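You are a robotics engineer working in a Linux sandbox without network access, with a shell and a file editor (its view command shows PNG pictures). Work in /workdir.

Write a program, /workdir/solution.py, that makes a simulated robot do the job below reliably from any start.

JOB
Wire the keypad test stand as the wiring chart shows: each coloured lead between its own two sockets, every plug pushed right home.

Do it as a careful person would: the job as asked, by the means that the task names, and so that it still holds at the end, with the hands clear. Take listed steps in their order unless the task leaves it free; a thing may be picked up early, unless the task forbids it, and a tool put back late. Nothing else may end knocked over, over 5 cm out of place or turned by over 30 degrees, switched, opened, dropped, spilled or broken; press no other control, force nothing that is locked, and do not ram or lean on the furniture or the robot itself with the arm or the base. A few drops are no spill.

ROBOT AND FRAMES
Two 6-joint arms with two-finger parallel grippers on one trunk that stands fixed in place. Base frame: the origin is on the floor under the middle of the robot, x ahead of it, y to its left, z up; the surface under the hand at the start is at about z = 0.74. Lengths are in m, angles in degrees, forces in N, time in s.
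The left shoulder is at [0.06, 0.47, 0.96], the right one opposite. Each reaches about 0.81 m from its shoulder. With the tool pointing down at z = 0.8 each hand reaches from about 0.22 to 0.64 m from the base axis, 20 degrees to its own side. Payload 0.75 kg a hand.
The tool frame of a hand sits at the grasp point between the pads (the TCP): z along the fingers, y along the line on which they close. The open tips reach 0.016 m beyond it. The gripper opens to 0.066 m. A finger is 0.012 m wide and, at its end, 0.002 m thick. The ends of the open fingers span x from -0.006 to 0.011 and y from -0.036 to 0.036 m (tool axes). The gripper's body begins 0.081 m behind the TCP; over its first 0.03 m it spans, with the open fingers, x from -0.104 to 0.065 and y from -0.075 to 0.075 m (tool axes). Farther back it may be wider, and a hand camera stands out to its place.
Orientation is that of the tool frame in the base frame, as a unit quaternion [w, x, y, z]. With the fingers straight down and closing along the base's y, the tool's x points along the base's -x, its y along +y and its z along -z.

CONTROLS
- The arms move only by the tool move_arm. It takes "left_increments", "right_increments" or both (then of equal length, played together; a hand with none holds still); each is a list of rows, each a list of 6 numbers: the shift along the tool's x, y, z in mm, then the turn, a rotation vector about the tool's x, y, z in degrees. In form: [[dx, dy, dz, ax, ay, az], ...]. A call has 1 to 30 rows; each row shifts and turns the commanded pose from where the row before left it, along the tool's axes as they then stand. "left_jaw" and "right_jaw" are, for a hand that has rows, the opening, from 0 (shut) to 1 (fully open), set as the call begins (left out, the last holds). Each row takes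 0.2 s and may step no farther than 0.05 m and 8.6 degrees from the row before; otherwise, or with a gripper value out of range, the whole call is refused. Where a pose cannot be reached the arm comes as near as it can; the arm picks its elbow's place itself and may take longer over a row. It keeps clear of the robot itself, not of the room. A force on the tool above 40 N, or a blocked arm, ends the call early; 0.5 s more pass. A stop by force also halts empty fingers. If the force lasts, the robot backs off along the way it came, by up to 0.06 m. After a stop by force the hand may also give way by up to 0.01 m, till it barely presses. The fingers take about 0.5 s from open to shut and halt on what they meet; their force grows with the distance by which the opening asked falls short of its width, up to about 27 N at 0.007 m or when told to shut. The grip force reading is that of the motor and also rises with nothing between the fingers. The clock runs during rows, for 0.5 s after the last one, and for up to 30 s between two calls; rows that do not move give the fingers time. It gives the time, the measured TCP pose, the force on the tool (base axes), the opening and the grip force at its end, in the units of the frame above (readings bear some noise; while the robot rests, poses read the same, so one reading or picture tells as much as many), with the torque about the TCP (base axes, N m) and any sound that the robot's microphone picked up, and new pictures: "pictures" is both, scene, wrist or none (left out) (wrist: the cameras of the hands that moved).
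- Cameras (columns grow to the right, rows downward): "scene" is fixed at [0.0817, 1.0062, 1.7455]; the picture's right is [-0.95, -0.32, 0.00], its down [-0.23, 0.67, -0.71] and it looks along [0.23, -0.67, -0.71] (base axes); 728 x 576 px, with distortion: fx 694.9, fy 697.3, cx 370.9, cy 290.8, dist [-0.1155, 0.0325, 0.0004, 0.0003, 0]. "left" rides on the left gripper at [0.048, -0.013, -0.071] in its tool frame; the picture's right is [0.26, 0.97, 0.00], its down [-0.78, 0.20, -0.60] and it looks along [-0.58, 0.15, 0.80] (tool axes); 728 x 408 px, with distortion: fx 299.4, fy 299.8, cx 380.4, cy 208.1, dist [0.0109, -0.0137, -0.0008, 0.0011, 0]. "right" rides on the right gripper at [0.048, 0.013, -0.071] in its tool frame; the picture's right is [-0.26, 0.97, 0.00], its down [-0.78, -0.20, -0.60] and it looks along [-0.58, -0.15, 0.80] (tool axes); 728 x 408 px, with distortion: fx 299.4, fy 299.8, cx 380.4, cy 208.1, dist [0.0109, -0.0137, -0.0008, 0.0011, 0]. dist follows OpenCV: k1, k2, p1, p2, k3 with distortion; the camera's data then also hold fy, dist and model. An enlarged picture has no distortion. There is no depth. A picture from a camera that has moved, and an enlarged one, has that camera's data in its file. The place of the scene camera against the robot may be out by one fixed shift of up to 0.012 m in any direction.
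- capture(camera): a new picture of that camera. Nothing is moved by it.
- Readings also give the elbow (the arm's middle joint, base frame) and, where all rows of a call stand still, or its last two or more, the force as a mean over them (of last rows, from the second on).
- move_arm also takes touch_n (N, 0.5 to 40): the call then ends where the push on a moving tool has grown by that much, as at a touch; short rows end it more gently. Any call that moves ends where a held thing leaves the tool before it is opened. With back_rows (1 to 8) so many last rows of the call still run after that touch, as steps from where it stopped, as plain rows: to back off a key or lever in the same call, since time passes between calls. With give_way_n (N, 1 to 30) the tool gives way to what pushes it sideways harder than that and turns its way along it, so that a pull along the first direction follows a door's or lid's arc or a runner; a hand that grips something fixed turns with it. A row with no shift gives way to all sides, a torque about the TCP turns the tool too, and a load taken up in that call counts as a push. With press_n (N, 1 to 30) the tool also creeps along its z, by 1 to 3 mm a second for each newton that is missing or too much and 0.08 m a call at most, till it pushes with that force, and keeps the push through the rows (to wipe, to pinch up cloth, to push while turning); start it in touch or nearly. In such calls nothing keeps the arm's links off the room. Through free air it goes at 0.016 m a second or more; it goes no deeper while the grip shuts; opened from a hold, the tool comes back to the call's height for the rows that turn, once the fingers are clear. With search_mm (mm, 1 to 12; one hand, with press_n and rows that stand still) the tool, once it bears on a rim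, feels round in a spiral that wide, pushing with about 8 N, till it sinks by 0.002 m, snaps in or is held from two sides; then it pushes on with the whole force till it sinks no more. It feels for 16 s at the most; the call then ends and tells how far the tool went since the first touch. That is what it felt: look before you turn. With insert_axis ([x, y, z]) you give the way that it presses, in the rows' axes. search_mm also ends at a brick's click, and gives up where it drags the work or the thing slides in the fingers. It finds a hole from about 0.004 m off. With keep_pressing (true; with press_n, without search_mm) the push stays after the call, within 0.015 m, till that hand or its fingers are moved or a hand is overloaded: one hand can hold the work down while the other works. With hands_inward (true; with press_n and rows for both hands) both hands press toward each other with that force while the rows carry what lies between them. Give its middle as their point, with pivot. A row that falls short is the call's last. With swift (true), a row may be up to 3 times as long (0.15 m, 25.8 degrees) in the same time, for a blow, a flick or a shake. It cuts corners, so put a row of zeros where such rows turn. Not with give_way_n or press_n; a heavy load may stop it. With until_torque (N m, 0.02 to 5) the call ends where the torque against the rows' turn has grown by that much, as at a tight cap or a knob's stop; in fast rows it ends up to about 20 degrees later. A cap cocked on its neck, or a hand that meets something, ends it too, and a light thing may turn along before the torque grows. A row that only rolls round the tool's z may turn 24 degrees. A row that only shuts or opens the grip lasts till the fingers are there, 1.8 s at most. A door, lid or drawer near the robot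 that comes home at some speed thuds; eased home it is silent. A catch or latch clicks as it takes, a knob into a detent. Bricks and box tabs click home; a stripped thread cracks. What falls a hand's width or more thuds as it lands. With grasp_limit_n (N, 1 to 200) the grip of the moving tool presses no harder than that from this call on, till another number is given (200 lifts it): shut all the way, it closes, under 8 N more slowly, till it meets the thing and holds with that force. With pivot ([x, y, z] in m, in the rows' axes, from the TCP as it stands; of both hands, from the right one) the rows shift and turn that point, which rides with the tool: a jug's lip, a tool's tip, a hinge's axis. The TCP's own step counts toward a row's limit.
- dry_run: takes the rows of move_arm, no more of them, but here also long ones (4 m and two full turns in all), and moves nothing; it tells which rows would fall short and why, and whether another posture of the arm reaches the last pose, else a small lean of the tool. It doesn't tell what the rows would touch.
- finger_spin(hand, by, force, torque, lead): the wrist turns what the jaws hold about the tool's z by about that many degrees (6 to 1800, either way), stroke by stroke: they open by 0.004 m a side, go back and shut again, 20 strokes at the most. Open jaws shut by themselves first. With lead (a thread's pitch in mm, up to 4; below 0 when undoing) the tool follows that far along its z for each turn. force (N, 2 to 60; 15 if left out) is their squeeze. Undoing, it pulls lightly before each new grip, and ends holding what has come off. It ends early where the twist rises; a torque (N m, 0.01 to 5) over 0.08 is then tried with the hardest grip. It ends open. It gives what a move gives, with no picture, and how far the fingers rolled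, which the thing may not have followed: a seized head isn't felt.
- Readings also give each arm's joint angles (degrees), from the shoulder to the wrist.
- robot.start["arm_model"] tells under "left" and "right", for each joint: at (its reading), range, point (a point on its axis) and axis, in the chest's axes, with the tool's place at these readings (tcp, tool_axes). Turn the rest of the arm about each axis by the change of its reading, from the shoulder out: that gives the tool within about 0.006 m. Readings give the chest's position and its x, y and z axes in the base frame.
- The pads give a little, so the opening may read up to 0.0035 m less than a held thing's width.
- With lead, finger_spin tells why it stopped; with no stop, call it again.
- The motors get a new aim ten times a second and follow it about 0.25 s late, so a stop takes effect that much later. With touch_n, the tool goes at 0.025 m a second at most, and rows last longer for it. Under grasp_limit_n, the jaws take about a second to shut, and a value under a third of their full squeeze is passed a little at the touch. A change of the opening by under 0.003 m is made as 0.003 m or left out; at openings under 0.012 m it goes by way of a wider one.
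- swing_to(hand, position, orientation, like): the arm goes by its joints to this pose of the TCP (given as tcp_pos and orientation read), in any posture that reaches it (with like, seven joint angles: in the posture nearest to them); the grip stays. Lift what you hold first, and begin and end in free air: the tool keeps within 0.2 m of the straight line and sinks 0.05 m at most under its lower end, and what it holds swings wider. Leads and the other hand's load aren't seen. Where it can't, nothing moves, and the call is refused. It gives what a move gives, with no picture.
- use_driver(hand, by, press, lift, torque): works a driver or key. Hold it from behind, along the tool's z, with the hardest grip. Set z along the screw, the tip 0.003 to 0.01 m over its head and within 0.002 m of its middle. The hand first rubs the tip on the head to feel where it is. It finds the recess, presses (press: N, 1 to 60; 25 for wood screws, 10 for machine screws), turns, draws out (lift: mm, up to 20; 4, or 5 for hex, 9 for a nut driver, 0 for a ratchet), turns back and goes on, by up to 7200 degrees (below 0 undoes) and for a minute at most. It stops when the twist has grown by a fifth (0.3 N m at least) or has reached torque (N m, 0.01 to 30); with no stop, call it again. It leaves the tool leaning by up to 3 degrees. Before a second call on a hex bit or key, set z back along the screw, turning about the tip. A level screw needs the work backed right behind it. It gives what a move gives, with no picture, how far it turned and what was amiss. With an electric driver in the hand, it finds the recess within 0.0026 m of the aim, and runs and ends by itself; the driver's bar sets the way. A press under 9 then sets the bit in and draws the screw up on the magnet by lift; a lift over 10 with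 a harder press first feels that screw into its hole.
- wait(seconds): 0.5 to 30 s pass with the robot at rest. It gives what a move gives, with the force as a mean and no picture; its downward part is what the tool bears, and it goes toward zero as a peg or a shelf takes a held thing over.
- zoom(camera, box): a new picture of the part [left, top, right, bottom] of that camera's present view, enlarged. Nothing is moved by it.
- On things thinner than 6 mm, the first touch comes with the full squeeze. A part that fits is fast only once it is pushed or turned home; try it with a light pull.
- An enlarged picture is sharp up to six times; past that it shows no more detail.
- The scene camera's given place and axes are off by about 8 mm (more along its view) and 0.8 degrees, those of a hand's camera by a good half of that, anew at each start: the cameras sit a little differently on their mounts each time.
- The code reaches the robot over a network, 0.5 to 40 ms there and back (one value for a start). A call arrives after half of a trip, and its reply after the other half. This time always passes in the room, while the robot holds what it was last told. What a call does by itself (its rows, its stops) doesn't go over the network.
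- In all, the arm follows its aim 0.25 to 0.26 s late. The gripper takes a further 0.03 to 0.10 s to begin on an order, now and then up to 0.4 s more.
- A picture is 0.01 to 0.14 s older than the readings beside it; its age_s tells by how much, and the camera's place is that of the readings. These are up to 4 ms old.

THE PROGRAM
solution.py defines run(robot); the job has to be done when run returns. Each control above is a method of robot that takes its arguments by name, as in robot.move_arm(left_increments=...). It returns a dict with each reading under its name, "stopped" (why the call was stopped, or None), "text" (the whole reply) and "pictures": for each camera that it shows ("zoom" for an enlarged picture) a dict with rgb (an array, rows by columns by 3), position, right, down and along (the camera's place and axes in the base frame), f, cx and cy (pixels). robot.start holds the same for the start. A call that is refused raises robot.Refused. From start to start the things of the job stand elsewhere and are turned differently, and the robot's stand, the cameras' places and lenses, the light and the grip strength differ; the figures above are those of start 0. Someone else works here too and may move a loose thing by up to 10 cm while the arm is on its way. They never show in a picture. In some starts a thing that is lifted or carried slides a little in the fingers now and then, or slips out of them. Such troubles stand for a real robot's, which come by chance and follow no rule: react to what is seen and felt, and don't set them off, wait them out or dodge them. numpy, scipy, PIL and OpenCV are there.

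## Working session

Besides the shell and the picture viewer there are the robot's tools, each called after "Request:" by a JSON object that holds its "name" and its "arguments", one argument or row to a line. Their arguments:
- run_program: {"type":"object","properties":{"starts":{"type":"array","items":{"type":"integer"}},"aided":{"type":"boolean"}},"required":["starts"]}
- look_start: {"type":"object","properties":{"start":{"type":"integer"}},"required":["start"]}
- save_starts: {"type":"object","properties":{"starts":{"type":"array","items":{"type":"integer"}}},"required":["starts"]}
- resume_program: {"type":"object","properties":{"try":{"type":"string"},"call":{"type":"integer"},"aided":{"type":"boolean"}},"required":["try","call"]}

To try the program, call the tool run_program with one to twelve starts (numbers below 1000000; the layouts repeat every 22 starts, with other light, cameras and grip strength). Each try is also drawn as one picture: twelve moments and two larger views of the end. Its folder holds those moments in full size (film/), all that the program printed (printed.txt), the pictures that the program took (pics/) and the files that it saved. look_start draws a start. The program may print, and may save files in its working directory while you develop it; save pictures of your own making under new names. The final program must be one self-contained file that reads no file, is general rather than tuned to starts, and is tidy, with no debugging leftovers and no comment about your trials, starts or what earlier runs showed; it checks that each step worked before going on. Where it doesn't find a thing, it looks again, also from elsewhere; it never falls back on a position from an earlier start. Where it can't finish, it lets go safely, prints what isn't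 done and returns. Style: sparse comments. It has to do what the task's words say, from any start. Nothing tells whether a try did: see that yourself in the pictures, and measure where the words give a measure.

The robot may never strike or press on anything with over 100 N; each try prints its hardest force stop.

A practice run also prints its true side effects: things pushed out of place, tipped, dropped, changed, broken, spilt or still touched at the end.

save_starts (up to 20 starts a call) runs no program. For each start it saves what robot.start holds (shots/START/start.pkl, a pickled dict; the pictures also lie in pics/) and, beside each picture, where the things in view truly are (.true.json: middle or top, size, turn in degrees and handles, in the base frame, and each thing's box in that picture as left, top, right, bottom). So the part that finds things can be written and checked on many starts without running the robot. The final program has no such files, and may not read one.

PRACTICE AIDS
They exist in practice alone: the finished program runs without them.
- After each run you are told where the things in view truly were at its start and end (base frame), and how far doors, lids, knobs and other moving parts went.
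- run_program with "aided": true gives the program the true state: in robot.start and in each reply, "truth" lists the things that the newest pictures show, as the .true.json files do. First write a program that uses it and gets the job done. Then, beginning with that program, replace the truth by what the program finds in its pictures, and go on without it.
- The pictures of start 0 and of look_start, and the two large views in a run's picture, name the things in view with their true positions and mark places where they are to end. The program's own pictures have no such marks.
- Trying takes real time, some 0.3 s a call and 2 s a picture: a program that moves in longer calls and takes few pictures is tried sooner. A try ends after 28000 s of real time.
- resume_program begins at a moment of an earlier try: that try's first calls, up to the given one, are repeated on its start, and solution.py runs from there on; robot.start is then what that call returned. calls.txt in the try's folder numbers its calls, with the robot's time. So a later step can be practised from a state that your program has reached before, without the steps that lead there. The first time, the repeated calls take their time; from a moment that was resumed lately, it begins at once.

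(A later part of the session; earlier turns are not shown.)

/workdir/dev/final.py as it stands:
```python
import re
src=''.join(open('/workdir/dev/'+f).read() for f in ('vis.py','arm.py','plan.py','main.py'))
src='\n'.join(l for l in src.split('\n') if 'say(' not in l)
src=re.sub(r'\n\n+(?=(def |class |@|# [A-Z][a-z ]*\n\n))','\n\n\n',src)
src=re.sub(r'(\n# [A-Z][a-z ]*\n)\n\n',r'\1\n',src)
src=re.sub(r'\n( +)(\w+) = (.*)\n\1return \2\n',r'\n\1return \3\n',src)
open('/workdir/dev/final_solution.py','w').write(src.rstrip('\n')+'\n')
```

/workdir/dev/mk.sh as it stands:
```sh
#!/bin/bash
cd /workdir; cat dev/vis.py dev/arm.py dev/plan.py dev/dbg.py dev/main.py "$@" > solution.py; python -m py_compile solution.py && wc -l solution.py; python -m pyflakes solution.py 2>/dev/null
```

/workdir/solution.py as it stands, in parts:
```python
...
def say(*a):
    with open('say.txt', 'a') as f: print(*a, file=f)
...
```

```bash
cd /workdir && sed -i '519d' dev/main.py && sed -i '519s/(p - pose\[0\])/(arm.pose()[0] - pose[0])/' dev/main.py && sed -n 515,532p dev/main.py && python dev/final.py && timeout 550 python tmp/eq.py v7 final 033_start69 033_start71 | cut -c1-200
```

```text
    def bring(self, arm, way, pose):
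        arrival = [shifted(pose, [-0.008, 0, 0.035]), pose]
        self.carry(arm, *way, *arrival)
        for height in (0.1, 0.14, None):
            behind = (arm.pose()[0] - pose[0]) * [0, 1, 0]
            if abs(behind[1]) < 0.013:
                return
            say('SNAG', behind, arm.force)
            if not height:
                raise Failed('the lead is caught')
            # A loop that hangs on the plug slides off its tail once the plug is ahead of the loop's sockets.
            slack = unit(behind) * 0.07
            detour = [slack + [-0.02, 0, 0.04], slack + [0, 0, height], slack + [0.07, 0, height],
                      [0.07, 0, height] - slack / 3, [0, 0, height]]
            self.carry(arm, *[shifted(pose, by) for by in detour], *arrival)

    def insert(self, arm, colour, socket, held, way, rehearsed):
        roll, misses = best_roll(arm, held, socket, self.plugged)[1], 0
033_start69 392 392 worst 0 t 62 59
refit [0.5559 0.1303 0.7395 0.4532] [[0.0, 0.0, 0.0, 0.0, -0.0, -0.0], [-0.01, -0.16, -0.12, -1.32, -0.63, 0.28]] last [-0.  -0.  -0.1 -0.   0.   0. ] 2
refit [ 0.5598  0.1243  0.7392 -0.7743] [[0.0, 0.0, -0.0, 0.0, 0.0, 0.0], [0.02, 0.01, -0.17, -1.72, 0.05, 1.83]] last [ 0.4  0.1  0.9  0.  -0.1  0.3] 2
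refit [ 0.5544  0.1304  0.7399 -0.2361] [[1.66, 0.53, -0.13, -3.25, -1.17, -1.23], [0.56, 0.09, -0.41, -1.67, 0.06, 1.78]] last [ 0.2  1.8  0.4 -0.3  0.1 -0. ] 5
refit [ 0.5537  0.131   0.7401 -0.1827] [[1.84, 0.52, -0.19, -3.45, -0.9, -0.98], [0.64, 0.08, -0.43, -1.67, 0.09, 1.79]] last [-0.2  0.8 -0.  -0.1  0.  -0. ] 2
refit [ 0.5528  0.1313  0.7404 -0.2607] [[1.82, 0.36, -0.08, -3.34, -0.91, -1.13], [0.76, 0.09, -0.48, -1.72, 0.19, 1.97]] last [-0.9  0.5 -0.4 -0.2 -0.2 -0.1] 2
['TROUBLE the green plug sits badly in the fingers ', 'TROUBLE another cord hangs on the red plug ']
033_start71 307 307 worst 0 t 34 29
refit [0.4547 0.0878 0.7395 0.6676] [[-0.0, 0.0, -0.0, 0.0, -0.0, 0.0], [-0.02, -0.18, -0.13, 0.34, -1.2, 1.08]] last [-0.  -0.  -0.1 -0.   0.   0. ] 2
refit [ 0.4586  0.0834  0.7395 -0.4955] [[0.0, -0.0, 0.0, -0.0, 0.0, 0.0], [0.01, -0.07, -0.15, -0.26, -0.77, 2.2]] last [ 1.1 -0.4  0.8  0.1  0.3 -0.2] 2
refit [0.4515 0.0909 0.7391 1.0409] [[-0.27, 0.06, -0.02, 0.3, 1.98, -0.41], [0.54, -0.06, -0.09, 0.03, -1.34, 1.24]] last [-0.4 -0.  -0.1 -0.  -0.1 -0. ] 2
refit [0.4515 0.091  0.7387 1.0873] [[-0.27, 0.12, 0.05, 0.36, 1.87, -0.42], [0.53, -0.03, -0.06, 0.03, -1.4, 1.21]] last [ 0.1 -0.1  0.1 -0.  -0.1  0.1] 1
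refit [0.4519 0.0891 0.7385 0.5976] [[-0.48, 0.2, 0.02, 0.46, 1.49, -1.06], [0.57, -0.03, -0.04, -0.11, -1.16, 1.74]] last [-0.3 -0.3  0.2 -0.1 -0.4 -0. ] 2
[]
```

```bash
cd /workdir && cp dev/final_solution.py solution.py && python -m py_compile solution.py && grep -c "say(" solution.py
```

```text
0
```

Request:
{"name": "run_program", "arguments": {
  "starts": [76,77,78,79,80,81,82,83,84,85,86,87]
}}

```text
start 76: the program ran to its end; ended at 408 s after 325 calls; force stops 0; side effects: none; picture: runs/034_start76/film.png
truly, at the start (base frame, m): black test lead middle [0.253, 0.344, 0.743]; black plug middle [0.365, 0.36, 0.746], turned -105.0 degrees; black plug middle [0.342, 0.274, 0.746], turned -105.0 degrees; red test lead middle [0.345, 0.193, 0.743]; red plug middle [0.453, 0.226, 0.746], turned -96.0 degrees; red plug middle [0.444, 0.137, 0.746], turned -96.0 degrees; green test lead middle [0.341, -0.069, 0.743]; green plug middle [0.44, -0.013, 0.746], turned -84.0 degrees; green plug middle [0.449, -0.102, 0.746], turned -84.0 degrees; yellow test lead middle [0.251, -0.094, 0.743]; yellow plug middle [0.357, -0.061, 0.747], turned -91.0 degrees; yellow plug middle [0.356, -0.13, 0.746], turned -89.0 degrees; blue test lead middle [0.308, -0.228, 0.743]; blue plug middle [0.423, -0.222, 0.746], turned -107.0 degrees; blue plug middle [0.39, -0.305, 0.746], turned -111.0 degrees
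truly, at the end (base frame, m): black test lead middle [0.412, 0.133, 0.768]; black plug middle [0.49, 0.035, 0.776], turned -91.0 degrees; black plug middle [0.49, 0.225, 0.776], turned -89.0 degrees; red test lead middle [0.391, 0.192, 0.757]; red plug middle [0.49, 0.267, 0.776], turned -90.0 degrees; red plug middle [0.49, 0.119, 0.776], turned -90.0 degrees; green test lead middle [0.398, 0.13, 0.775]; green plug middle [0.49, 0.077, 0.776], turned -90.0 degrees; green plug middle [0.49, 0.183, 0.776], turned -90.0 degrees; yellow test lead middle [0.387, -0.082, 0.758]; yellow plug middle [0.49, -0.049, 0.776], turned -90.0 degrees; yellow plug middle [0.49, -0.113, 0.776], turned -90.0 degrees; blue test lead middle [0.39, -0.082, 0.763]; blue plug middle [0.49, -0.007, 0.776], turned -90.0 degrees; blue plug middle [0.49, -0.155, 0.776], turned -89.0 degrees; red test weight middle [0.33, 0.525, 0.748], turned -90.0 degrees

start 77: the program ran to its end; ended at 547 s after 423 calls; force stops 0; side effects: none; picture: runs/034_start77/film.png
truly, at the start (base frame, m): black test lead middle [0.459, 0.35, 0.743]; black plug middle [0.533, 0.436, 0.746], turned -64.0 degrees; black plug middle [0.572, 0.354, 0.746], turned -64.0 degrees; red test lead middle [0.261, 0.124, 0.744]; red plug middle [0.371, 0.152, 0.746], turned -99.0 degrees; red plug middle [0.357, 0.064, 0.746], turned -99.0 degrees; green test lead middle [0.287, 0.053, 0.743]; green plug middle [0.393, 0.096, 0.746], turned -91.0 degrees; green plug middle [0.391, 0.007, 0.746], turned -91.0 degrees; yellow test lead middle [0.29, -0.097, 0.743]; yellow plug middle [0.391, -0.044, 0.746], turned -85.0 degrees; yellow plug middle [0.398, -0.134, 0.746], turned -85.0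 degrees; blue test lead middle [0.347, -0.248, 0.743]; blue plug middle [0.461, -0.238, 0.746], turned -109.0 degrees; blue plug middle [0.432, -0.324, 0.746], turned -109.0 degrees; red test weight middle [0.33, 0.525, 0.748], turned -90.0 degrees
truly, at the end (base frame, m): black test lead middle [0.404, 0.145, 0.762]; black plug middle [0.49, 0.225, 0.776], turned -90.0 degrees; black plug middle [0.49, 0.035, 0.776], turned -91.0 degrees; red test lead middle [0.395, 0.179, 0.756]; red plug middle [0.49, 0.267, 0.776], turned -89.0 degrees; red plug middle [0.49, 0.119, 0.776], turned -90.0 degrees; green test lead middle [0.389, 0.123, 0.758]; green plug middle [0.49, 0.183, 0.776], turned -90.0 degrees; green plug middle [0.49, 0.077, 0.776], turned -90.0 degrees; yellow test lead middle [0.387, -0.081, 0.758]; yellow plug middle [0.49, -0.049, 0.776], turned -90.0 degrees; yellow plug middle [0.49, -0.113, 0.776], turned -90.0 degrees; blue test lead middle [0.39, -0.081, 0.762]; blue plug middle [0.49, -0.007, 0.776], turned -90.0 degrees; blue plug middle [0.49, -0.155, 0.776], turned -89.0 degrees; red test weight middle [0.33, 0.525, 0.748], turned -90.0 degrees

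start 78: the program ran to its end; ended at 386 s after 305 calls; force stops 0; side effects: none; picture: runs/034_start78/film.png
truly, at the start (base frame, m): black test lead middle [0.47, 0.353, 0.743]; black plug middle [0.569, 0.409, 0.746], turned -84.0 degrees; black plug middle [0.578, 0.319, 0.746], turned -84.0 degrees; red test lead middle [0.286, 0.209, 0.743]; red plug middle [0.392, 0.25, 0.746], turned -92.0 degrees; red plug middle [0.389, 0.16, 0.746], turned -92.0 degrees; green test lead middle [0.3, 0.027, 0.743]; green plug middle [0.41, 0.057, 0.746], turned -98.0 degrees; green plug middle [0.397, -0.031, 0.746], turned -99.0 degrees; yellow test lead middle [0.271, -0.026, 0.744]; yellow plug middle [0.377, 0.015, 0.746], turned -89.0 degrees; yellow plug middle [0.375, -0.072, 0.746], turned -94.0 degrees; blue test lead middle [0.241, -0.132, 0.742]; blue plug middle [0.355, -0.128, 0.746], turned -111.0 degrees; blue plug middle [0.323, -0.211, 0.746], turned -111.0 degrees; red test weight middle [0.33, 0.525, 0.748], turned -90.0 degrees
truly, at the end (base frame, m): black test lead middle [0.415, 0.132, 0.769]; black plug middle [0.49, 0.035, 0.776], turned -91.0 degrees; black plug middle [0.49, 0.225, 0.776], turned -89.0 degrees; red test lead middle [0.391, 0.19, 0.758]; red plug middle [0.49, 0.267, 0.776], turned -90.0 degrees; red plug middle [0.49, 0.119, 0.776], turned -90.0 degrees; green test lead middle [0.388, 0.13, 0.76]; green plug middle [0.49, 0.183, 0.776], turned -90.0 degrees; green plug middle [0.49, 0.077, 0.776], turned -91.0 degrees; yellow test lead middle [0.387, -0.08, 0.758]; yellow plug middle [0.49, -0.049, 0.776], turned -90.0 degrees; yellow plug middle [0.49, -0.113, 0.776], turned -90.0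 degrees; blue test lead middle [0.391, -0.083, 0.76]; blue plug middle [0.49, -0.007, 0.776], turned -89.0 degrees; blue plug middle [0.49, -0.155, 0.776], turned -90.0 degrees

start 79: the program ran to its end; ended at 444 s after 320 calls; force stops 1, the hardest at 41 N; side effects: none; picture: runs/034_start79/film.png
truly, at the start (base frame, m): black test lead middle [0.307, 0.394, 0.743]; black plug middle [0.372, 0.486, 0.746], turned -56.0 degrees; black plug middle [0.422, 0.411, 0.746], turned -56.0 degrees; red test lead middle [0.253, 0.283, 0.743]; red plug middle [0.344, 0.35, 0.746], turned -77.0 degrees; red plug middle [0.365, 0.263, 0.746], turned -77.0 degrees; green test lead middle [0.26, 0.093, 0.743]; green plug middle [0.358, 0.151, 0.746], turned -83.0 degrees; green plug middle [0.37, 0.062, 0.746], turned -83.0 degrees; yellow test lead middle [0.295, -0.034, 0.743]; yellow plug middle [0.397, 0.017, 0.746], turned -87.0 degrees; yellow plug middle [0.402, -0.073, 0.746], turned -87.0 degrees; blue test lead middle [0.295, -0.156, 0.743]; blue plug middle [0.407, -0.132, 0.746], turned -101.0 degrees; blue plug middle [0.39, -0.22, 0.746], turned -101.0 degrees; red test weight middle [0.28, 0.625, 0.748], turned -90.0 degrees
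truly, at the end (base frame, m): black test lead middle [0.369, 0.365, 0.764]; black plug middle [0.363, 0.462, 0.746], turned -22.0 degrees; black plug middle [0.469, 0.446, 0.75], turned -22.0 degrees; red test lead middle [0.343, 0.287, 0.761]; red plug middle [0.44, 0.367, 0.776], turned -89.0 degrees; red plug middle [0.44, 0.219, 0.776], turned -90.0 degrees; green test lead middle [0.338, 0.231, 0.758]; green plug middle [0.44, 0.283, 0.776], turned -90.0 degrees; green plug middle [0.44, 0.177, 0.776], turned -90.0 degrees; yellow test lead middle [0.337, 0.022, 0.759]; yellow plug middle [0.44, 0.051, 0.776], turned -90.0 degrees; yellow plug middle [0.44, -0.013, 0.776], turned -89.0 degrees; blue test lead middle [0.357, 0.02, 0.769]; blue plug middle [0.44, -0.055, 0.776], turned -91.0 degrees; blue plug middle [0.44, 0.092, 0.776], turned -89.0 degrees; red test weight middle [0.28, 0.625, 0.748], turned -90.0 degrees
Not done: the black plug for socket 2 from the left is not home (the black cord does not lie as it was seen).
Not done: the black plug for socket 6 from the left is not home (the black cord does not lie as it was seen).

start 80: the program ran to its end; ended at 412 s after 341 calls; force stops 0; side effects: none; picture: runs/034_start80/film.png
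truly, at the start (base frame, m): black test lead middle [0.277, 0.367, 0.743]; black plug middle [0.386, 0.402, 0.746], turned -96.0 degrees; black plug middle [0.377, 0.312, 0.746], turned -96.0 degrees; red test lead middle [0.283, 0.133, 0.743]; red plug middle [0.371, 0.205, 0.746], turned -74.0 degrees; red plug middle [0.395, 0.118, 0.746], turned -74.0 degrees; green test lead middle [0.248, -0.009, 0.743]; green plug middle [0.337, 0.062, 0.746], turned -75.0 degrees; green plug middle [0.36, -0.024, 0.746], turned -75.0 degrees; yellow test lead middle [0.25, -0.113, 0.743]; yellow plug middle [0.361, -0.088, 0.746], turned -100.0 degrees; yellow plug middle [0.345, -0.177, 0.746], turned -100.0 degrees; blue test lead middle [0.253, -0.346, 0.743]; blue plug middle [0.307, -0.246, 0.746], turned -52.0 degrees; blue plug middle [0.363, -0.317, 0.746], turned -52.0 degrees
truly, at the end (base frame, m): black test lead middle [0.353, 0.135, 0.768]; black plug middle [0.44, 0.035, 0.776], turned -90.0 degrees; black plug middle [0.44, 0.225, 0.776], turned -89.0 degrees; red test lead middle [0.341, 0.192, 0.757]; red plug middle [0.44, 0.267, 0.776], turned -90.0 degrees; red plug middle [0.44, 0.119, 0.776], turned -90.0 degrees; green test lead middle [0.339, 0.119, 0.758]; green plug middle [0.44, 0.183, 0.776], turned -90.0 degrees; green plug middle [0.44, 0.077, 0.776], turned -90.0 degrees; yellow test lead middle [0.337, -0.08, 0.758]; yellow plug middle [0.44, -0.049, 0.776], turned -90.0 degrees; yellow plug middle [0.44, -0.113, 0.776], turned -90.0 degrees; blue test lead middle [0.34, -0.08, 0.762]; blue plug middle [0.44, -0.007, 0.776], turned -90.0 degrees; blue plug middle [0.44, -0.155, 0.777], turned -91.0 degrees; red test weight middle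 [0.28, 0.525, 0.748], turned -90.0 degrees

start 81: the program ran to its end; ended at 396 s after 305 calls; force stops 0; side effects: none; picture: runs/034_start81/film.png
truly, at the start (base frame, m): black test lead middle [0.487, 0.468, 0.743]; black plug middle [0.575, 0.54, 0.746], turned -74.0 degrees; black plug middle [0.6, 0.453, 0.746], turned -74.0 degrees; red test lead middle [0.318, 0.201, 0.744]; red plug middle [0.432, 0.219, 0.746], turned -104.0 degrees; red plug middle [0.407, 0.131, 0.747], turned -104.0 degrees; green test lead middle [0.384, 0.132, 0.743]; green plug middle [0.492, 0.167, 0.746], turned -95.0 degrees; green plug middle [0.485, 0.078, 0.746], turned -95.0 degrees; yellow test lead middle [0.351, -0.03, 0.743]; yellow plug middle [0.452, 0.022, 0.746], turned -86.0 degrees; yellow plug middle [0.459, -0.067, 0.746], turned -86.0 degrees; blue test lead middle [0.361, -0.158, 0.743]; blue plug middle [0.472, -0.133, 0.746], turned -101.0 degrees; blue plug middle [0.455, -0.222, 0.746], turned -101.0 degrees; red test weight middle [0.38, 0.625, 0.748], turned -90.0 degrees
truly, at the end (base frame, m): black test lead middle [0.455, 0.234, 0.766]; black plug middle [0.54, 0.135, 0.776], turned -90.0 degrees; black plug middle [0.54, 0.325, 0.776], turned -89.0 degrees; red test lead middle [0.441, 0.292, 0.757]; red plug middle [0.54, 0.367, 0.776], turned -90.0 degrees; red plug middle [0.54, 0.219, 0.776], turned -90.0 degrees; green test lead middle [0.44, 0.217, 0.76]; green plug middle [0.54, 0.283, 0.776], turned -90.0 degrees; green plug middle [0.54, 0.177, 0.776], turned -89.0 degrees; yellow test lead middle [0.437, 0.022, 0.759]; yellow plug middle [0.54, 0.051, 0.776], turned -90.0 degrees; yellow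 plug middle [0.54, -0.013, 0.776], turned -89.0 degrees; blue test lead middle [0.494, 0.059, 0.77]; blue plug middle [0.54, -0.054, 0.776], turned -91.0 degrees; blue plug middle [0.54, 0.093, 0.776], turned -90.0 degrees; red test weight middle [0.38, 0.625, 0.748], turned -90.0 degrees

start 82: the program ran to its end; ended at 359 s after 289 calls; force stops 0; side effects: none; picture: runs/034_start82/film.png
truly, at the start (base frame, m): black test lead middle [0.477, 0.465, 0.743]; black plug middle [0.557, 0.384, 0.746], turned -112.0 degrees; red test lead middle [0.308, 0.274, 0.743]; red plug middle [0.415, 0.311, 0.746], turned -94.0 degrees; red plug middle [0.409, 0.222, 0.746], turned -94.0 degrees; green test lead middle [0.297, 0.068, 0.743]; green plug middle [0.404, 0.107, 0.746], turned -93.0 degrees; green plug middle [0.399, 0.018, 0.746], turned -93.0 degrees; yellow test lead middle [0.295, -0.067, 0.744]; yellow plug middle [0.406, -0.044, 0.746], turned -100.0 degrees; yellow plug middle [0.388, -0.132, 0.746], turned -102.0 degrees; blue test lead middle [0.273, -0.137, 0.743]; blue plug middle [0.376, -0.094, 0.746], turned -97.0 degrees; blue plug middle [0.377, -0.185, 0.746], turned -89.0 degrees
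truly, at the end (base frame, m): black test lead middle [0.403, 0.187, 0.768]; black plug middle [0.49, 0.085, 0.776], turned -91.0 degrees; black plug middle [0.49, 0.275, 0.776], turned -90.0 degrees; red test lead middle [0.391, 0.244, 0.758]; red plug middle [0.49, 0.317, 0.776], turned -90.0 degrees; red plug middle [0.49, 0.169, 0.776], turned -90.0 degrees; green test lead middle [0.389, 0.172, 0.757]; green plug middle [0.49, 0.233, 0.776], turned -90.0 degrees; green plug middle [0.49, 0.127, 0.776], turned -90.0 degrees; yellow test lead middle [0.387, -0.032, 0.758]; yellow plug middle [0.49, 0.001, 0.776], turned -90.0 degrees; yellow plug middle [0.49, -0.063, 0.776], turned -90.0 degrees; blue test lead middle [0.39, -0.031, 0.764]; blue plug middle [0.49, 0.043, 0.776], turned -90.0 degrees; blue plug middle [0.49, -0.105, 0.776], turned -90.0 degrees

start 83: the program ran to its end; ended at 364 s after 289 calls; force stops 0; side effects: none; picture: runs/034_start83/film.png
truly, at the start (base frame, m): black test lead middle [0.365, 0.378, 0.743]; black plug middle [0.441, 0.463, 0.746], turned -65.0 degrees; black plug middle [0.479, 0.382, 0.746], turned -65.0 degrees; red test lead middle [0.265, 0.188, 0.743]; red plug middle [0.339, 0.275, 0.746], turned -63.0 degrees; red plug middle [0.379, 0.195, 0.746], turned -63.0 degrees; green test lead middle [0.243, 0.035, 0.743]; green plug middle [0.333, 0.103, 0.746], turned -76.0 degrees; green plug middle [0.355, 0.016, 0.746], turned -76.0 degrees; yellow test lead middle [0.29, -0.004, 0.744]; yellow plug middle [0.387, 0.057, 0.746], turned -81.0 degrees; yellow plug middle [0.4, -0.032, 0.746], turned -81.0 degrees; blue test lead middle [0.293, -0.266, 0.743]; blue plug middle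 [0.389, -0.205, 0.746], turned -81.0 degrees; blue plug middle [0.404, -0.294, 0.746], turned -81.0 degrees; bearing cap middle [0.46, 0.61, 0.749], turned -87.0 degrees
truly, at the end (base frame, m): black test lead middle [0.354, 0.186, 0.767]; black plug middle [0.44, 0.086, 0.776], turned -91.0 degrees; black plug middle [0.44, 0.275, 0.776], turned -89.0 degrees; red test lead middle [0.341, 0.24, 0.756]; red plug middle [0.44, 0.317, 0.776], turned -90.0 degrees; red plug middle [0.44, 0.169, 0.776], turned -90.0 degrees; green test lead middle [0.339, 0.169, 0.759]; green plug middle [0.44, 0.233, 0.776], turned -90.0 degrees; green plug middle [0.44, 0.127, 0.776], turned -90.0 degrees; yellow test lead middle [0.337, -0.032, 0.758]; yellow plug middle [0.44, 0.001, 0.776], turned -90.0 degrees; yellow plug middle [0.44, -0.063, 0.776], turned -90.0 degrees; blue test lead middle [0.34, -0.031, 0.762]; blue plug middle [0.44, 0.043, 0.776], turned -90.0 degrees; blue plug middle [0.441, -0.105, 0.776], turned -90.0 degrees; blue test weight middle [0.36, 0.61, 0.75], turned -90.0 degrees

start 84: the program ran to its end; ended at 434 s after 346 calls; force stops 0; side effects: none; picture: runs/034_start84/film.png
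truly, at the start (base frame, m): black test lead middle [0.254, 0.183, 0.743]; black plug middle [0.361, 0.219, 0.746], turned -95.0 degrees; black plug middle [0.355, 0.128, 0.747], turned -96.0 degrees; red test lead middle [0.342, 0.147, 0.743]; red plug middle [0.455, 0.155, 0.746], turned -109.0 degrees; red plug middle [0.425, 0.07, 0.746], turned -109.0 degrees; green test lead middle [0.304, 0.007, 0.743]; green plug middle [0.418, 0.002, 0.746], turned -116.0 degrees; green plug middle [0.379, -0.079, 0.746], turned -116.0 degrees; yellow test lead middle [0.341, -0.209, 0.743]; yellow plug middle [0.431, -0.14, 0.746], turned -77.0 degrees; yellow plug middle [0.453, -0.227, 0.746], turned -76.0 degrees; blue test lead middle [0.289, -0.231, 0.744]; blue plug middle [0.394, -0.193, 0.746], turned -91.0 degrees; blue plug middle [0.394, -0.272, 0.746], turned -89.0 degrees; red test weight middle [0.33, 0.475, 0.748], turned -90.0 degrees
truly, at the end (base frame, m): black test lead middle [0.396, 0.08, 0.76]; black plug middle [0.49, 0.175, 0.776], turned -89.0 degrees; black plug middle [0.49, -0.015, 0.776], turned -91.0 degrees; red test lead middle [0.392, 0.14, 0.757]; red plug middle [0.49, 0.217, 0.776], turned -90.0 degrees; green test lead middle [0.388, 0.078, 0.772]; green plug middle [0.49, 0.133, 0.776], turned 90.0 degrees; green plug middle [0.49, 0.027, 0.776], turned -90.0 degrees; yellow test lead middle [0.387, -0.129, 0.758]; yellow plug middle [0.49, -0.099, 0.776], turned -90.0 degrees; yellow plug middle [0.49, -0.163, 0.776], turned -90.0 degrees; blue test lead middle [0.391, -0.13, 0.758]; blue plug middle [0.49, -0.057, 0.776], turned -90.0 degrees; blue plug middle [0.49, -0.205, 0.776], turned -90.0 degrees; red test weight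 middle [0.33, 0.475, 0.748], turned -90.0 degrees; yellow test weight middle [0.33, 0.545, 0.754], turned -90.0 degrees

start 85: the program ran to its end; ended at 384 s after 305 calls; force stops 24, the hardest at 63 N; side effects: ts blue lead a on the floor; ts blue lead b on the floor; picture: runs/034_start85/film.png
truly, at the start (base frame, m): black test lead middle [0.373, 0.409, 0.743]; black plug middle [0.464, 0.478, 0.746], turned -76.0 degrees; black plug middle [0.486, 0.391, 0.746], turned -76.0 degrees; red test lead middle [0.253, 0.266, 0.743]; red plug middle [0.367, 0.266, 0.746], turned -113.0 degrees; red plug middle [0.332, 0.184, 0.746], turned -113.0 degrees; green test lead middle [0.283, 0.025, 0.743]; green plug middle [0.351, 0.116, 0.746], turned -61.0 degrees; green plug middle [0.396, 0.037, 0.746], turned -61.0 degrees; yellow test lead middle [0.252, -0.139, 0.743]; yellow plug middle [0.309, -0.04, 0.746], turned -53.0 degrees; yellow plug middle [0.363, -0.112, 0.746], turned -53.0 degrees; blue test lead middle [0.315, -0.324, 0.743]; blue plug middle [0.374, -0.227, 0.746], turned -55.0 degrees; blue plug middle [0.427, -0.3, 0.746], turned -55.0 degrees
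truly, at the end (base frame, m): black test lead middle [0.355, 0.185, 0.766]; black plug middle [0.44, 0.085, 0.776], turned -90.0 degrees; black plug middle [0.44, 0.275, 0.776], turned -90.0 degrees; red test lead middle [0.341, 0.243, 0.758]; red plug middle [0.44, 0.317, 0.776], turned -90.0 degrees; red plug middle [0.44, 0.169, 0.776], turned -90.0 degrees; green test lead middle [0.34, 0.166, 0.759]; green plug middle [0.44, 0.233, 0.776], turned -90.0 degrees; green plug middle [0.44, 0.127, 0.776], turned -90.0 degrees; yellow test lead middle [0.337, -0.033, 0.758]; yellow plug middle [0.44, 0.001, 0.776], turned -90.0 degrees; yellow plug middle [0.44, -0.063, 0.776], turned -90.0 degrees; blue test lead middle [0.216, -0.648, 0.003]; blue plug middle [0.076, -0.588, 0.006], turned 54.0 degrees; blue plug middle [0.302, -0.538, 0.006], turned -17.0 degrees; tissue box middle [0.61, -0.57, 1.067], turned -87.0 degrees
Not done: the blue plug for socket 7 from the left is not home (stopped in row 3 (right hand): the force on the tool passed its limit at 44 N (the readings are from after the stop); the commanded pose is now the measured one).
Not done: the blue plug for socket 10 from the left is not home (stopped in row 3 (right hand): the force on the tool passed its limit at 44 N (the readings are from after the stop); the commanded pose is now the measured one).

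start 86: the program ran to its end; ended at 460 s after 359 calls; force stops 0; side effects: none; picture: runs/034_start86/film.png
truly, at the start (base frame, m): black test lead middle [0.307, 0.374, 0.743]; black plug middle [0.42, 0.39, 0.746], turned -105.0 degrees; black plug middle [0.396, 0.303, 0.746], turned -105.0 degrees; red test lead middle [0.264, 0.13, 0.743]; red plug middle [0.378, 0.135, 0.746], turned -111.0 degrees; red plug middle [0.346, 0.05, 0.747], turned -111.0 degrees; green test lead middle [0.343, 0.029, 0.743]; green plug middle [0.443, 0.082, 0.746], turned -86.0 degrees; green plug middle [0.45, -0.008, 0.746], turned -86.0 degrees; yellow test lead middle [0.327, -0.135, 0.743]; yellow plug middle [0.423, -0.083, 0.746], turned -80.0 degrees; yellow plug middle [0.439, -0.171, 0.746], turned -80.0 degrees; blue test lead middle [0.251, -0.219, 0.742]; blue plug middle [0.359, -0.182, 0.746], turned -95.0 degrees; blue plug middle [0.352, -0.272, 0.746], turned -95.0 degrees
truly, at the end (base frame, m): black test lead middle [0.4, 0.129, 0.767]; black plug middle [0.49, 0.035, 0.776], turned -91.0 degrees; black plug middle [0.49, 0.225, 0.776], turned -89.0 degrees; red test lead middle [0.391, 0.193, 0.757]; red plug middle [0.49, 0.267, 0.776], turned -90.0 degrees; red plug middle [0.49, 0.119, 0.776], turned -90.0 degrees; green test lead middle [0.392, 0.115, 0.764]; green plug middle [0.49, 0.183, 0.776], turned -90.0 degrees; green plug middle [0.49, 0.077, 0.776], turned -90.0 degrees; yellow test lead middle [0.389, -0.064, 0.758]; yellow plug middle [0.49, -0.049, 0.776], turned -90.0 degrees; yellow plug middle [0.491, -0.113, 0.776], turned -90.0 degrees; blue test lead middle [0.392, -0.081, 0.759]; blue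 plug middle [0.49, -0.007, 0.776], turned -90.0 degrees; blue plug middle [0.49, -0.155, 0.776], turned -90.0 degrees; red test weight middle [0.33, 0.525, 0.748], turned -90.0 degrees

start 87: the program ran to its end; ended at 502 s after 433 calls; force stops 0; side effects: none; picture: runs/034_start87/film.png
truly, at the start (base frame, m): black test lead middle [0.303, 0.342, 0.743]; black plug middle [0.411, 0.375, 0.746], turned -96.0 degrees; black plug middle [0.402, 0.286, 0.746], turned -96.0 degrees; red test lead middle [0.35, 0.272, 0.744]; red plug middle [0.452, 0.322, 0.746], turned -87.0 degrees; red plug middle [0.457, 0.232, 0.746], turned -87.0 degrees; green test lead middle [0.345, 0.133, 0.743]; green plug middle [0.455, 0.161, 0.746], turned -99.0 degrees; green plug middle [0.441, 0.072, 0.746], turned -99.0 degrees; yellow test lead middle [0.263, -0.005, 0.743]; yellow plug middle [0.363, 0.049, 0.746], turned -85.0 degrees; yellow plug middle [0.372, -0.04, 0.746], turned -85.0 degrees; blue test lead middle [0.295, -0.197, 0.743]; blue plug middle [0.395, -0.143, 0.746], turned -85.0 degrees; blue plug middle [0.404, -0.232, 0.746], turned -85.0 degrees; red test weight middle [0.33, 0.625, 0.748], turned -90.0 degrees
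truly, at the end (base frame, m): black test lead middle [0.398, 0.243, 0.761]; black plug middle [0.49, 0.325, 0.776], turned -90.0 degrees; black plug middle [0.49, 0.135, 0.776], turned -90.0 degrees; red test lead middle [0.396, 0.275, 0.758]; red plug middle [0.49, 0.367, 0.776], turned -90.0 degrees; red plug middle [0.49, 0.219, 0.776], turned -90.0 degrees; green test lead middle [0.391, 0.212, 0.759]; green plug middle [0.49, 0.283, 0.776], turned -89.0 degrees; green plug middle [0.49, 0.177, 0.776], turned -90.0 degrees; yellow test lead middle [0.387, 0.022, 0.76]; yellow plug middle [0.49, 0.051, 0.776], turned -90.0 degrees; yellow plug middle [0.49, -0.013, 0.776], turned -89.0 degrees; blue test lead middle [0.438, 0.057, 0.77]; blue plug middle [0.49, -0.055, 0.776], turned -90.0 degrees; blue plug middle [0.49, 0.093, 0.775], turned -89.0 degrees; red test weight middle [0.33, 0.625, 0.748], turned -90.0 degrees
```

View /workdir/runs/034_start85/film.png

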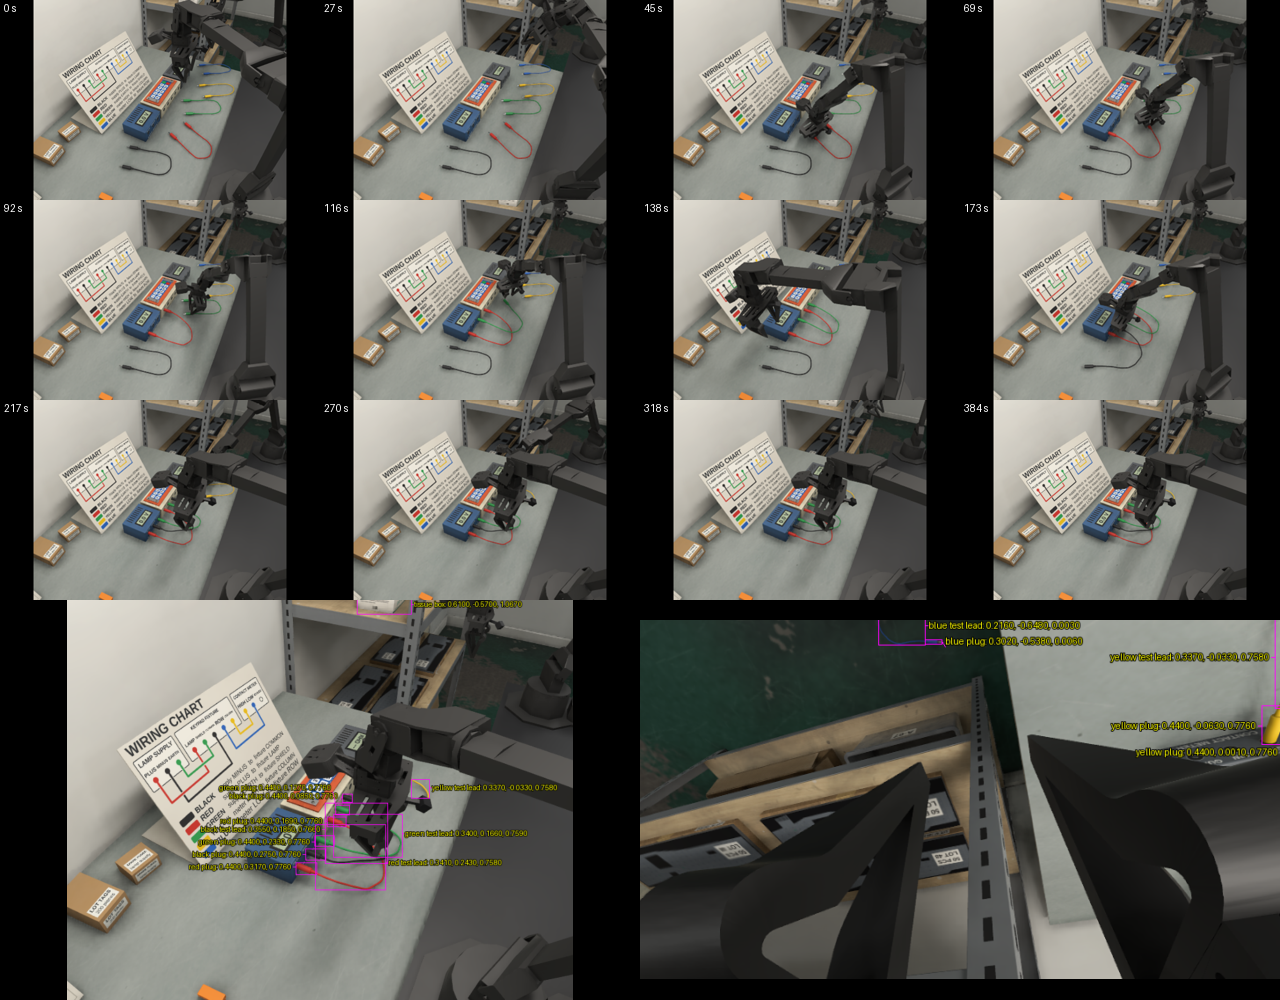

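View /workdir/runs/034_start79/film.png

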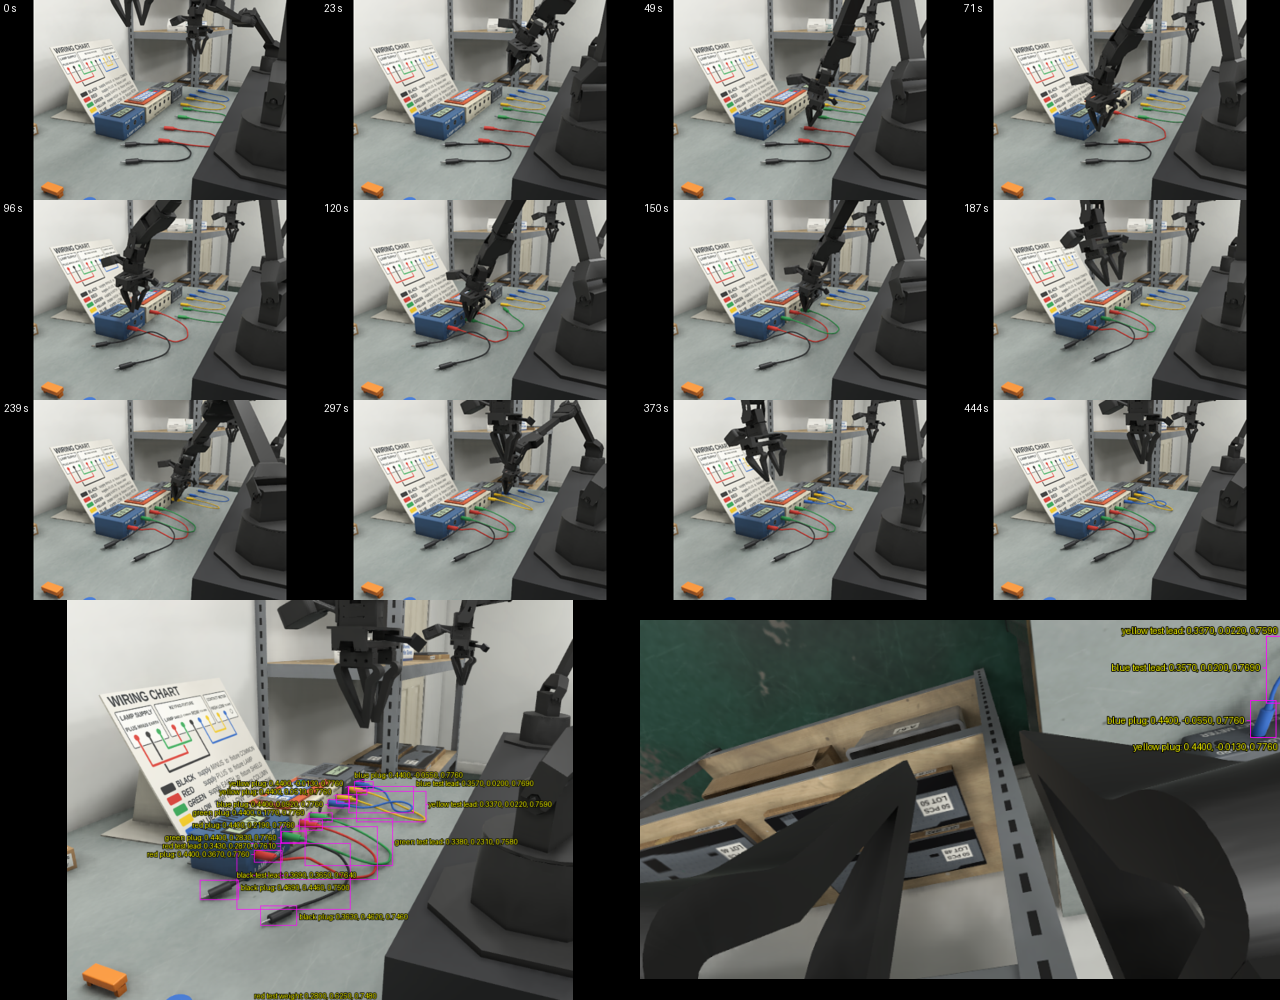

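```bash
cd /workdir; ls runs/034_start85; ls runs/034_start85/pics | wc -l; head -5 runs/034_start85/calls.txt | cut -c1-300; cat tmp/z.py; cat tmp/lib.py | head -80
```

```text
calls.txt
film
film.png
pics
printed.txt
solution.py
228
1 1.4 s move_arm
2 3.7 s move_arm
3 3.7 s zoom
4 5.6 s move_arm
5 5.8 s zoom
import sys; sys.path.insert(0,'/workdir/tmp')
from lib import *
# z.py cols width run:n run:n ...
cols,w=int(sys.argv[1]),int(sys.argv[2]); ims=[]; logs={}
for a in sys.argv[3:]:
    run,ns=a.split(':')
    run=glob.glob(f'/workdir/runs/{run}')[0].split('/')[-1]
    log=logs.setdefault(run,None) or replies(run); logs[run]=log
    for n in ns.split(','):
        n=int(n)
        while not log[n-1][3].get('pictures'): n+=1
        p=list(log[n-1][3]['pictures'].values())[0]
        im=cv2.resize(rgb(p)['rgb'],(w,w*408//728),interpolation=cv2.INTER_AREA)
        cv2.putText(im,f'{run[4:]} {n}',(4,16),0,0.55,(255,255,0),1); ims.append(im)
while len(ims)%cols: ims.append(ims[0]*0)
cv2.imwrite('/workdir/tmp/o.png',np.vstack([np.hstack(ims[i:i+cols]) for i in range(0,len(ims),cols)])[:,:,::-1])
import pickle, sys, os, glob
import numpy as np
sys.path.insert(0,'/workdir/tmp')
from sheet import sheet
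def load(*extra):
    g={}
    src=''.join(open('/workdir/dev/'+f).read() for f in ('vis.py','arm.py')+extra)
    exec(compile(src,'lib','exec'),g); g['say']=print
    np.set_printoptions(precision=4, suppress=True, linewidth=220)
    return g
import cv2
def replies(run):
    log=pickle.load(open(f'/workdir/runs/{run}/calls.pkl','rb'))
    files=[f for f in sorted(glob.glob(f'/workdir/runs/{run}/pics/*.png')) if not os.path.basename(f).startswith('000_')]
    for n,name,kw,r in log:
        for c,p in r.get('pictures',{}).items():
            k=next(i for i,f in enumerate(files) if f.endswith('_'+c+'.png'))
            p['file']=files.pop(k); p['n']=n
    return log
def rgb(p):
    if 'rgb' not in p: p['rgb']=cv2.imread(p['file'])[:,:,::-1].copy()
    return p
class Done(BaseException): pass
class Replay:
    class Refused(Exception): pass
    def __init__(s,run,stop=None):
        s.log=replies(run); s.n=0; s.stop=stop or len(s.log)
        f=f'/workdir/runs/{run}/start.pkl'
        s.start=pickle.load(open(f if os.path.exists(f) else '/workdir/shots/%s/start.pkl'%run.split('start')[1],'rb'))
        s.start.setdefault('truth',[])
    def __getattr__(s,name):
        def call(**kw):
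            if s.n>=s.stop: raise Done()
            n,nm,k,r=s.log[s.n]; s.n+=1
            if nm!=name: print('MISMATCH',n,nm,name); raise Done()
            for p in r.get('pictures',{}).values(): rgb(p)
            return r
        return call
```

```bash
cd /workdir && cat > tmp/y.py <<'E'
# y.py run cols width from to [step]: contact sheet of a run's pictures by file index
import sys,glob,os,cv2,numpy as np,json
run,cols,w=sys.argv[1],int(sys.argv[2]),int(sys.argv[3])
fs={int(os.path.basename(f).split('_')[0]):f for f in sorted(glob.glob(f'/workdir/runs/{run}/pics/*.png'))}
idx=[]
for a in sys.argv[4].split(','):
    if '-' in a: lo,hi=a.split('-'); idx+=[i for i in sorted(fs) if int(lo)<=i<=int(hi)]
    else: idx.append(int(a))
ims=[]
for i in idx:
    im=cv2.resize(cv2.imread(fs[i]),(w,w*408//728),interpolation=cv2.INTER_AREA)
    cv2.putText(im,os.path.basename(fs[i])[:-4],(4,16),0,0.55,(0,255,255),1); ims.append(im)
while len(ims)%cols: ims.append(ims[0]*0)
cv2.imwrite('/workdir/tmp/o.png',np.vstack([np.hstack(ims[i:i+cols]) for i in range(0,len(ims),cols)]))
E
ls runs/034_start85/pics/*.png | xargs -n1 basename | tr '\n' ' ' | sed 's/.png//g'; cat runs/034_start85/pics/010*.json; ls runs/034_start85/film
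```

```text
000_left 000_right 000_scene 003_zoom 004_right 006_zoom 007_zoom 008_right 009_zoom 010_zoom 011_right 012_right 014_right 018_zoom 019_left 020_zoom 021_zoom 022_left 023_zoom 024_zoom 027_zoom 028_left 029_left 031_left 032_left 034_left 035_zoom 041_left 042_zoom 045_zoom 058_left 060_left 061_zoom 067_left 068_zoom 071_zoom 083_left 085_left 086_zoom 092_left 094_zoom 096_zoom 110_left 111_left 113_zoom 119_left 120_zoom 122_zoom 134_left 136_left 137_left 147_left 148_left 149_zoom 155_left 156_zoom 158_zoom 170_left 171_left 173_zoom 178_left 180_zoom 182_zoom 194_left 196_right 197_zoom 203_right 204_zoom 206_zoom 223_right 224_right 226_zoom 231_right 232_zoom 234_zoom 252_right 253_right 254_right 263_right 265_right 267_right 271_right 274_right 276_right 278_right 280_right 283_right 285_right 287_right 289_right 292_zoom 295_zoom 298_zoom 300_zoom 302_zoom 304_zoom 306_zoom 308_zoom 310_zoom 313_zoom 315_zoom 317_zoom 319_zoom 321_zoom 323_zoom 326_zoom 328_zoom 330_zoom 334_zoom 336_zoom 338_zoom 340_zoom 342_zoom 344_zoom {"position": [0.2477, 0.0491, 0.9215], "right": [-0.2201, 0.9712, 0.0913], "down": [0.29, -0.0241, 0.9567], "along": [0.9314, 0.237, -0.2764], "f": 546.6, "cx": 728.7, "cy": 365.3, "age_s": 0.022}00_0s.png
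01_27s.png
02_45s.png
03_69s.png
04_92s.png
05_116s.png
06_138s.png
07_173s.png
08_217s.png
09_270s.png
10_318s.png
11_384s.png
```

```bash
cd /workdir && python tmp/y.py 034_start85 3 520 14,196,224,252,253,254,263,265,267; sed -n '222,250p' runs/034_start85/calls.txt | tr '\n' ';'
```

```text
222 281.7 s move_arm;223 282.6 s move_arm;224 286.5 s move_arm;225 287.4 s move_arm;226 288.6 s move_arm;227 290.5 s move_arm;228 293.3 s move_arm;229 294.8 s move_arm;230 295.9 s move_arm;231 297.4 s move_arm;232 298.4 s move_arm;233 300.1 s move_arm;234 301.7 s move_arm;235 302.7 s move_arm;236 304.5 s move_arm;237 306.0 s move_arm;238 307.1 s move_arm;239 308.8 s move_arm;240 310.2 s move_arm;241 312.0 s move_arm;242 313.4 s move_arm;243 315.2 s move_arm;244 316.6 s move_arm;245 318.3 s move_arm;246 319.8 s move_arm;247 321.6 s move_arm;248 323.0 s move_arm;249 324.6 s move_arm;250 325.9 s move_arm;
```

View /workdir/tmp/o.png

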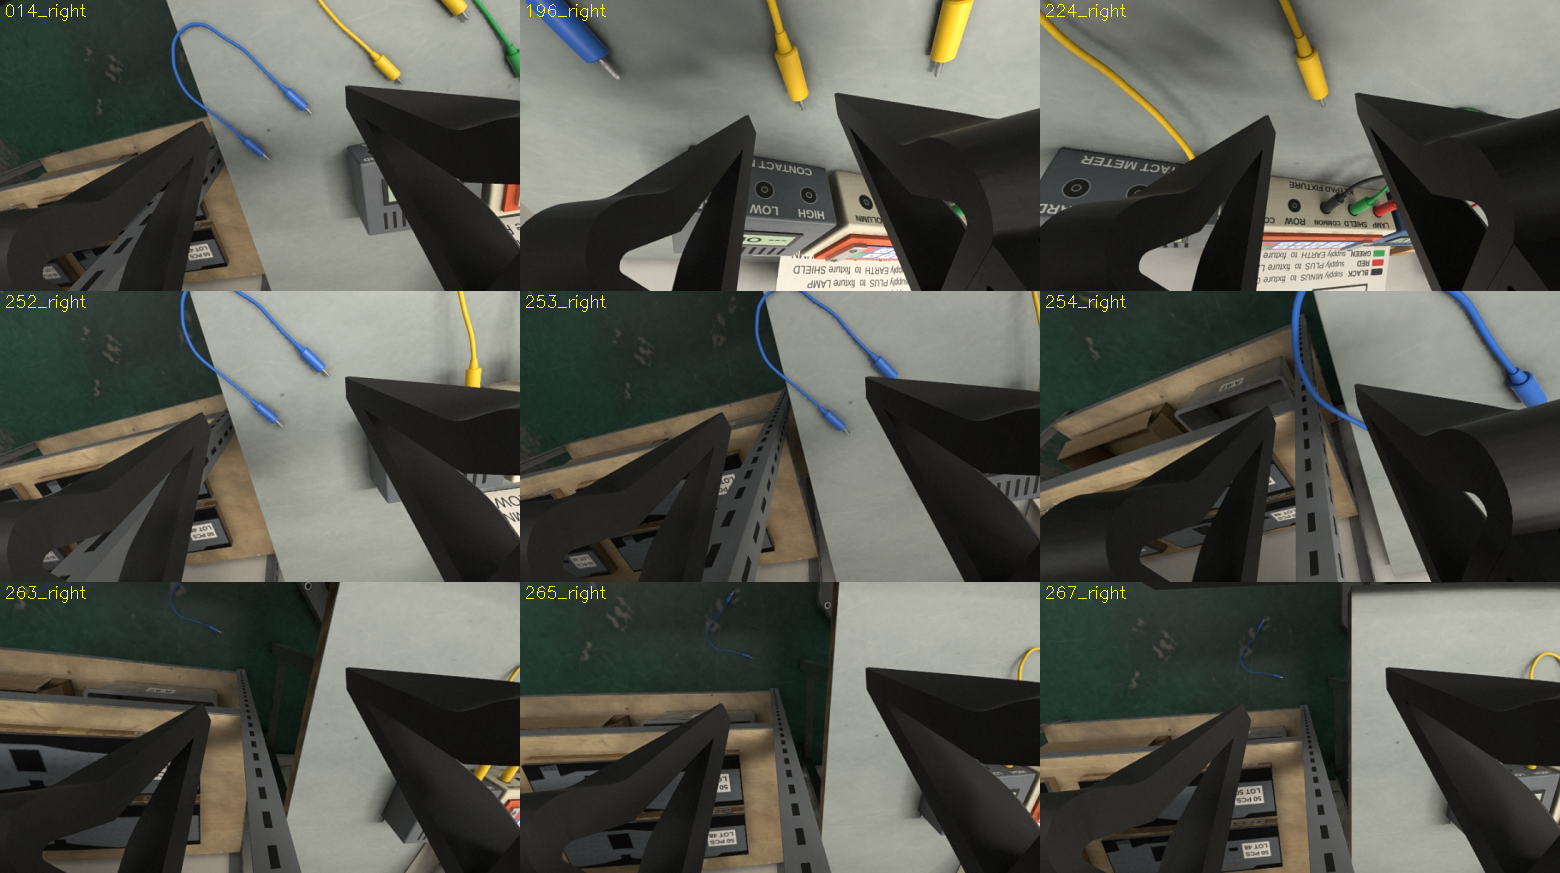

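```bash
cd /workdir && ls runs/034_start79/pics/*.png | xargs -n1 basename | tr '\n' ' ' | sed 's/.png//g; s/_left/l/g; s/_right/r/g; s/_zoom/z/g'; bash dev/mk.sh
```

```text
000l 000r 000_scene 003z 004r 006z 007z 008r 009z 010z 011r 012r 014r 018z 019l 020z 022z 023l 024z 025z 027z 028l 030l 031l 033l 034l 037l 038z 040l 041z 047l 049z 051z 064l 066l 068z 070l 071z 078l 080z 082z 095l 098l 099z 101l 102z 108l 110z 112z 129l 132l 133z 135l 136z 142l 143z 146z 161l 162l 164l 171l 173l 174l 177l 178l 179l 182l 184l 185z 187l 189z 194l 195z 197z 215r 216r 217z 222r 223z 226z 240r 241r 242z 247r 248z 251z 263r 264r 266z 271r 272z 274z 291l 292l 293l 296l 297l 298l 300l 301l 303l 305l 306l 307l 311z 313z 315z 317z 319z 321z 323z 326z 328z 330z 334z 336z 338z 340z 342z 344z 346z 348z 350z 352z 354z 356z 358z 362z 1608 solution.py
```

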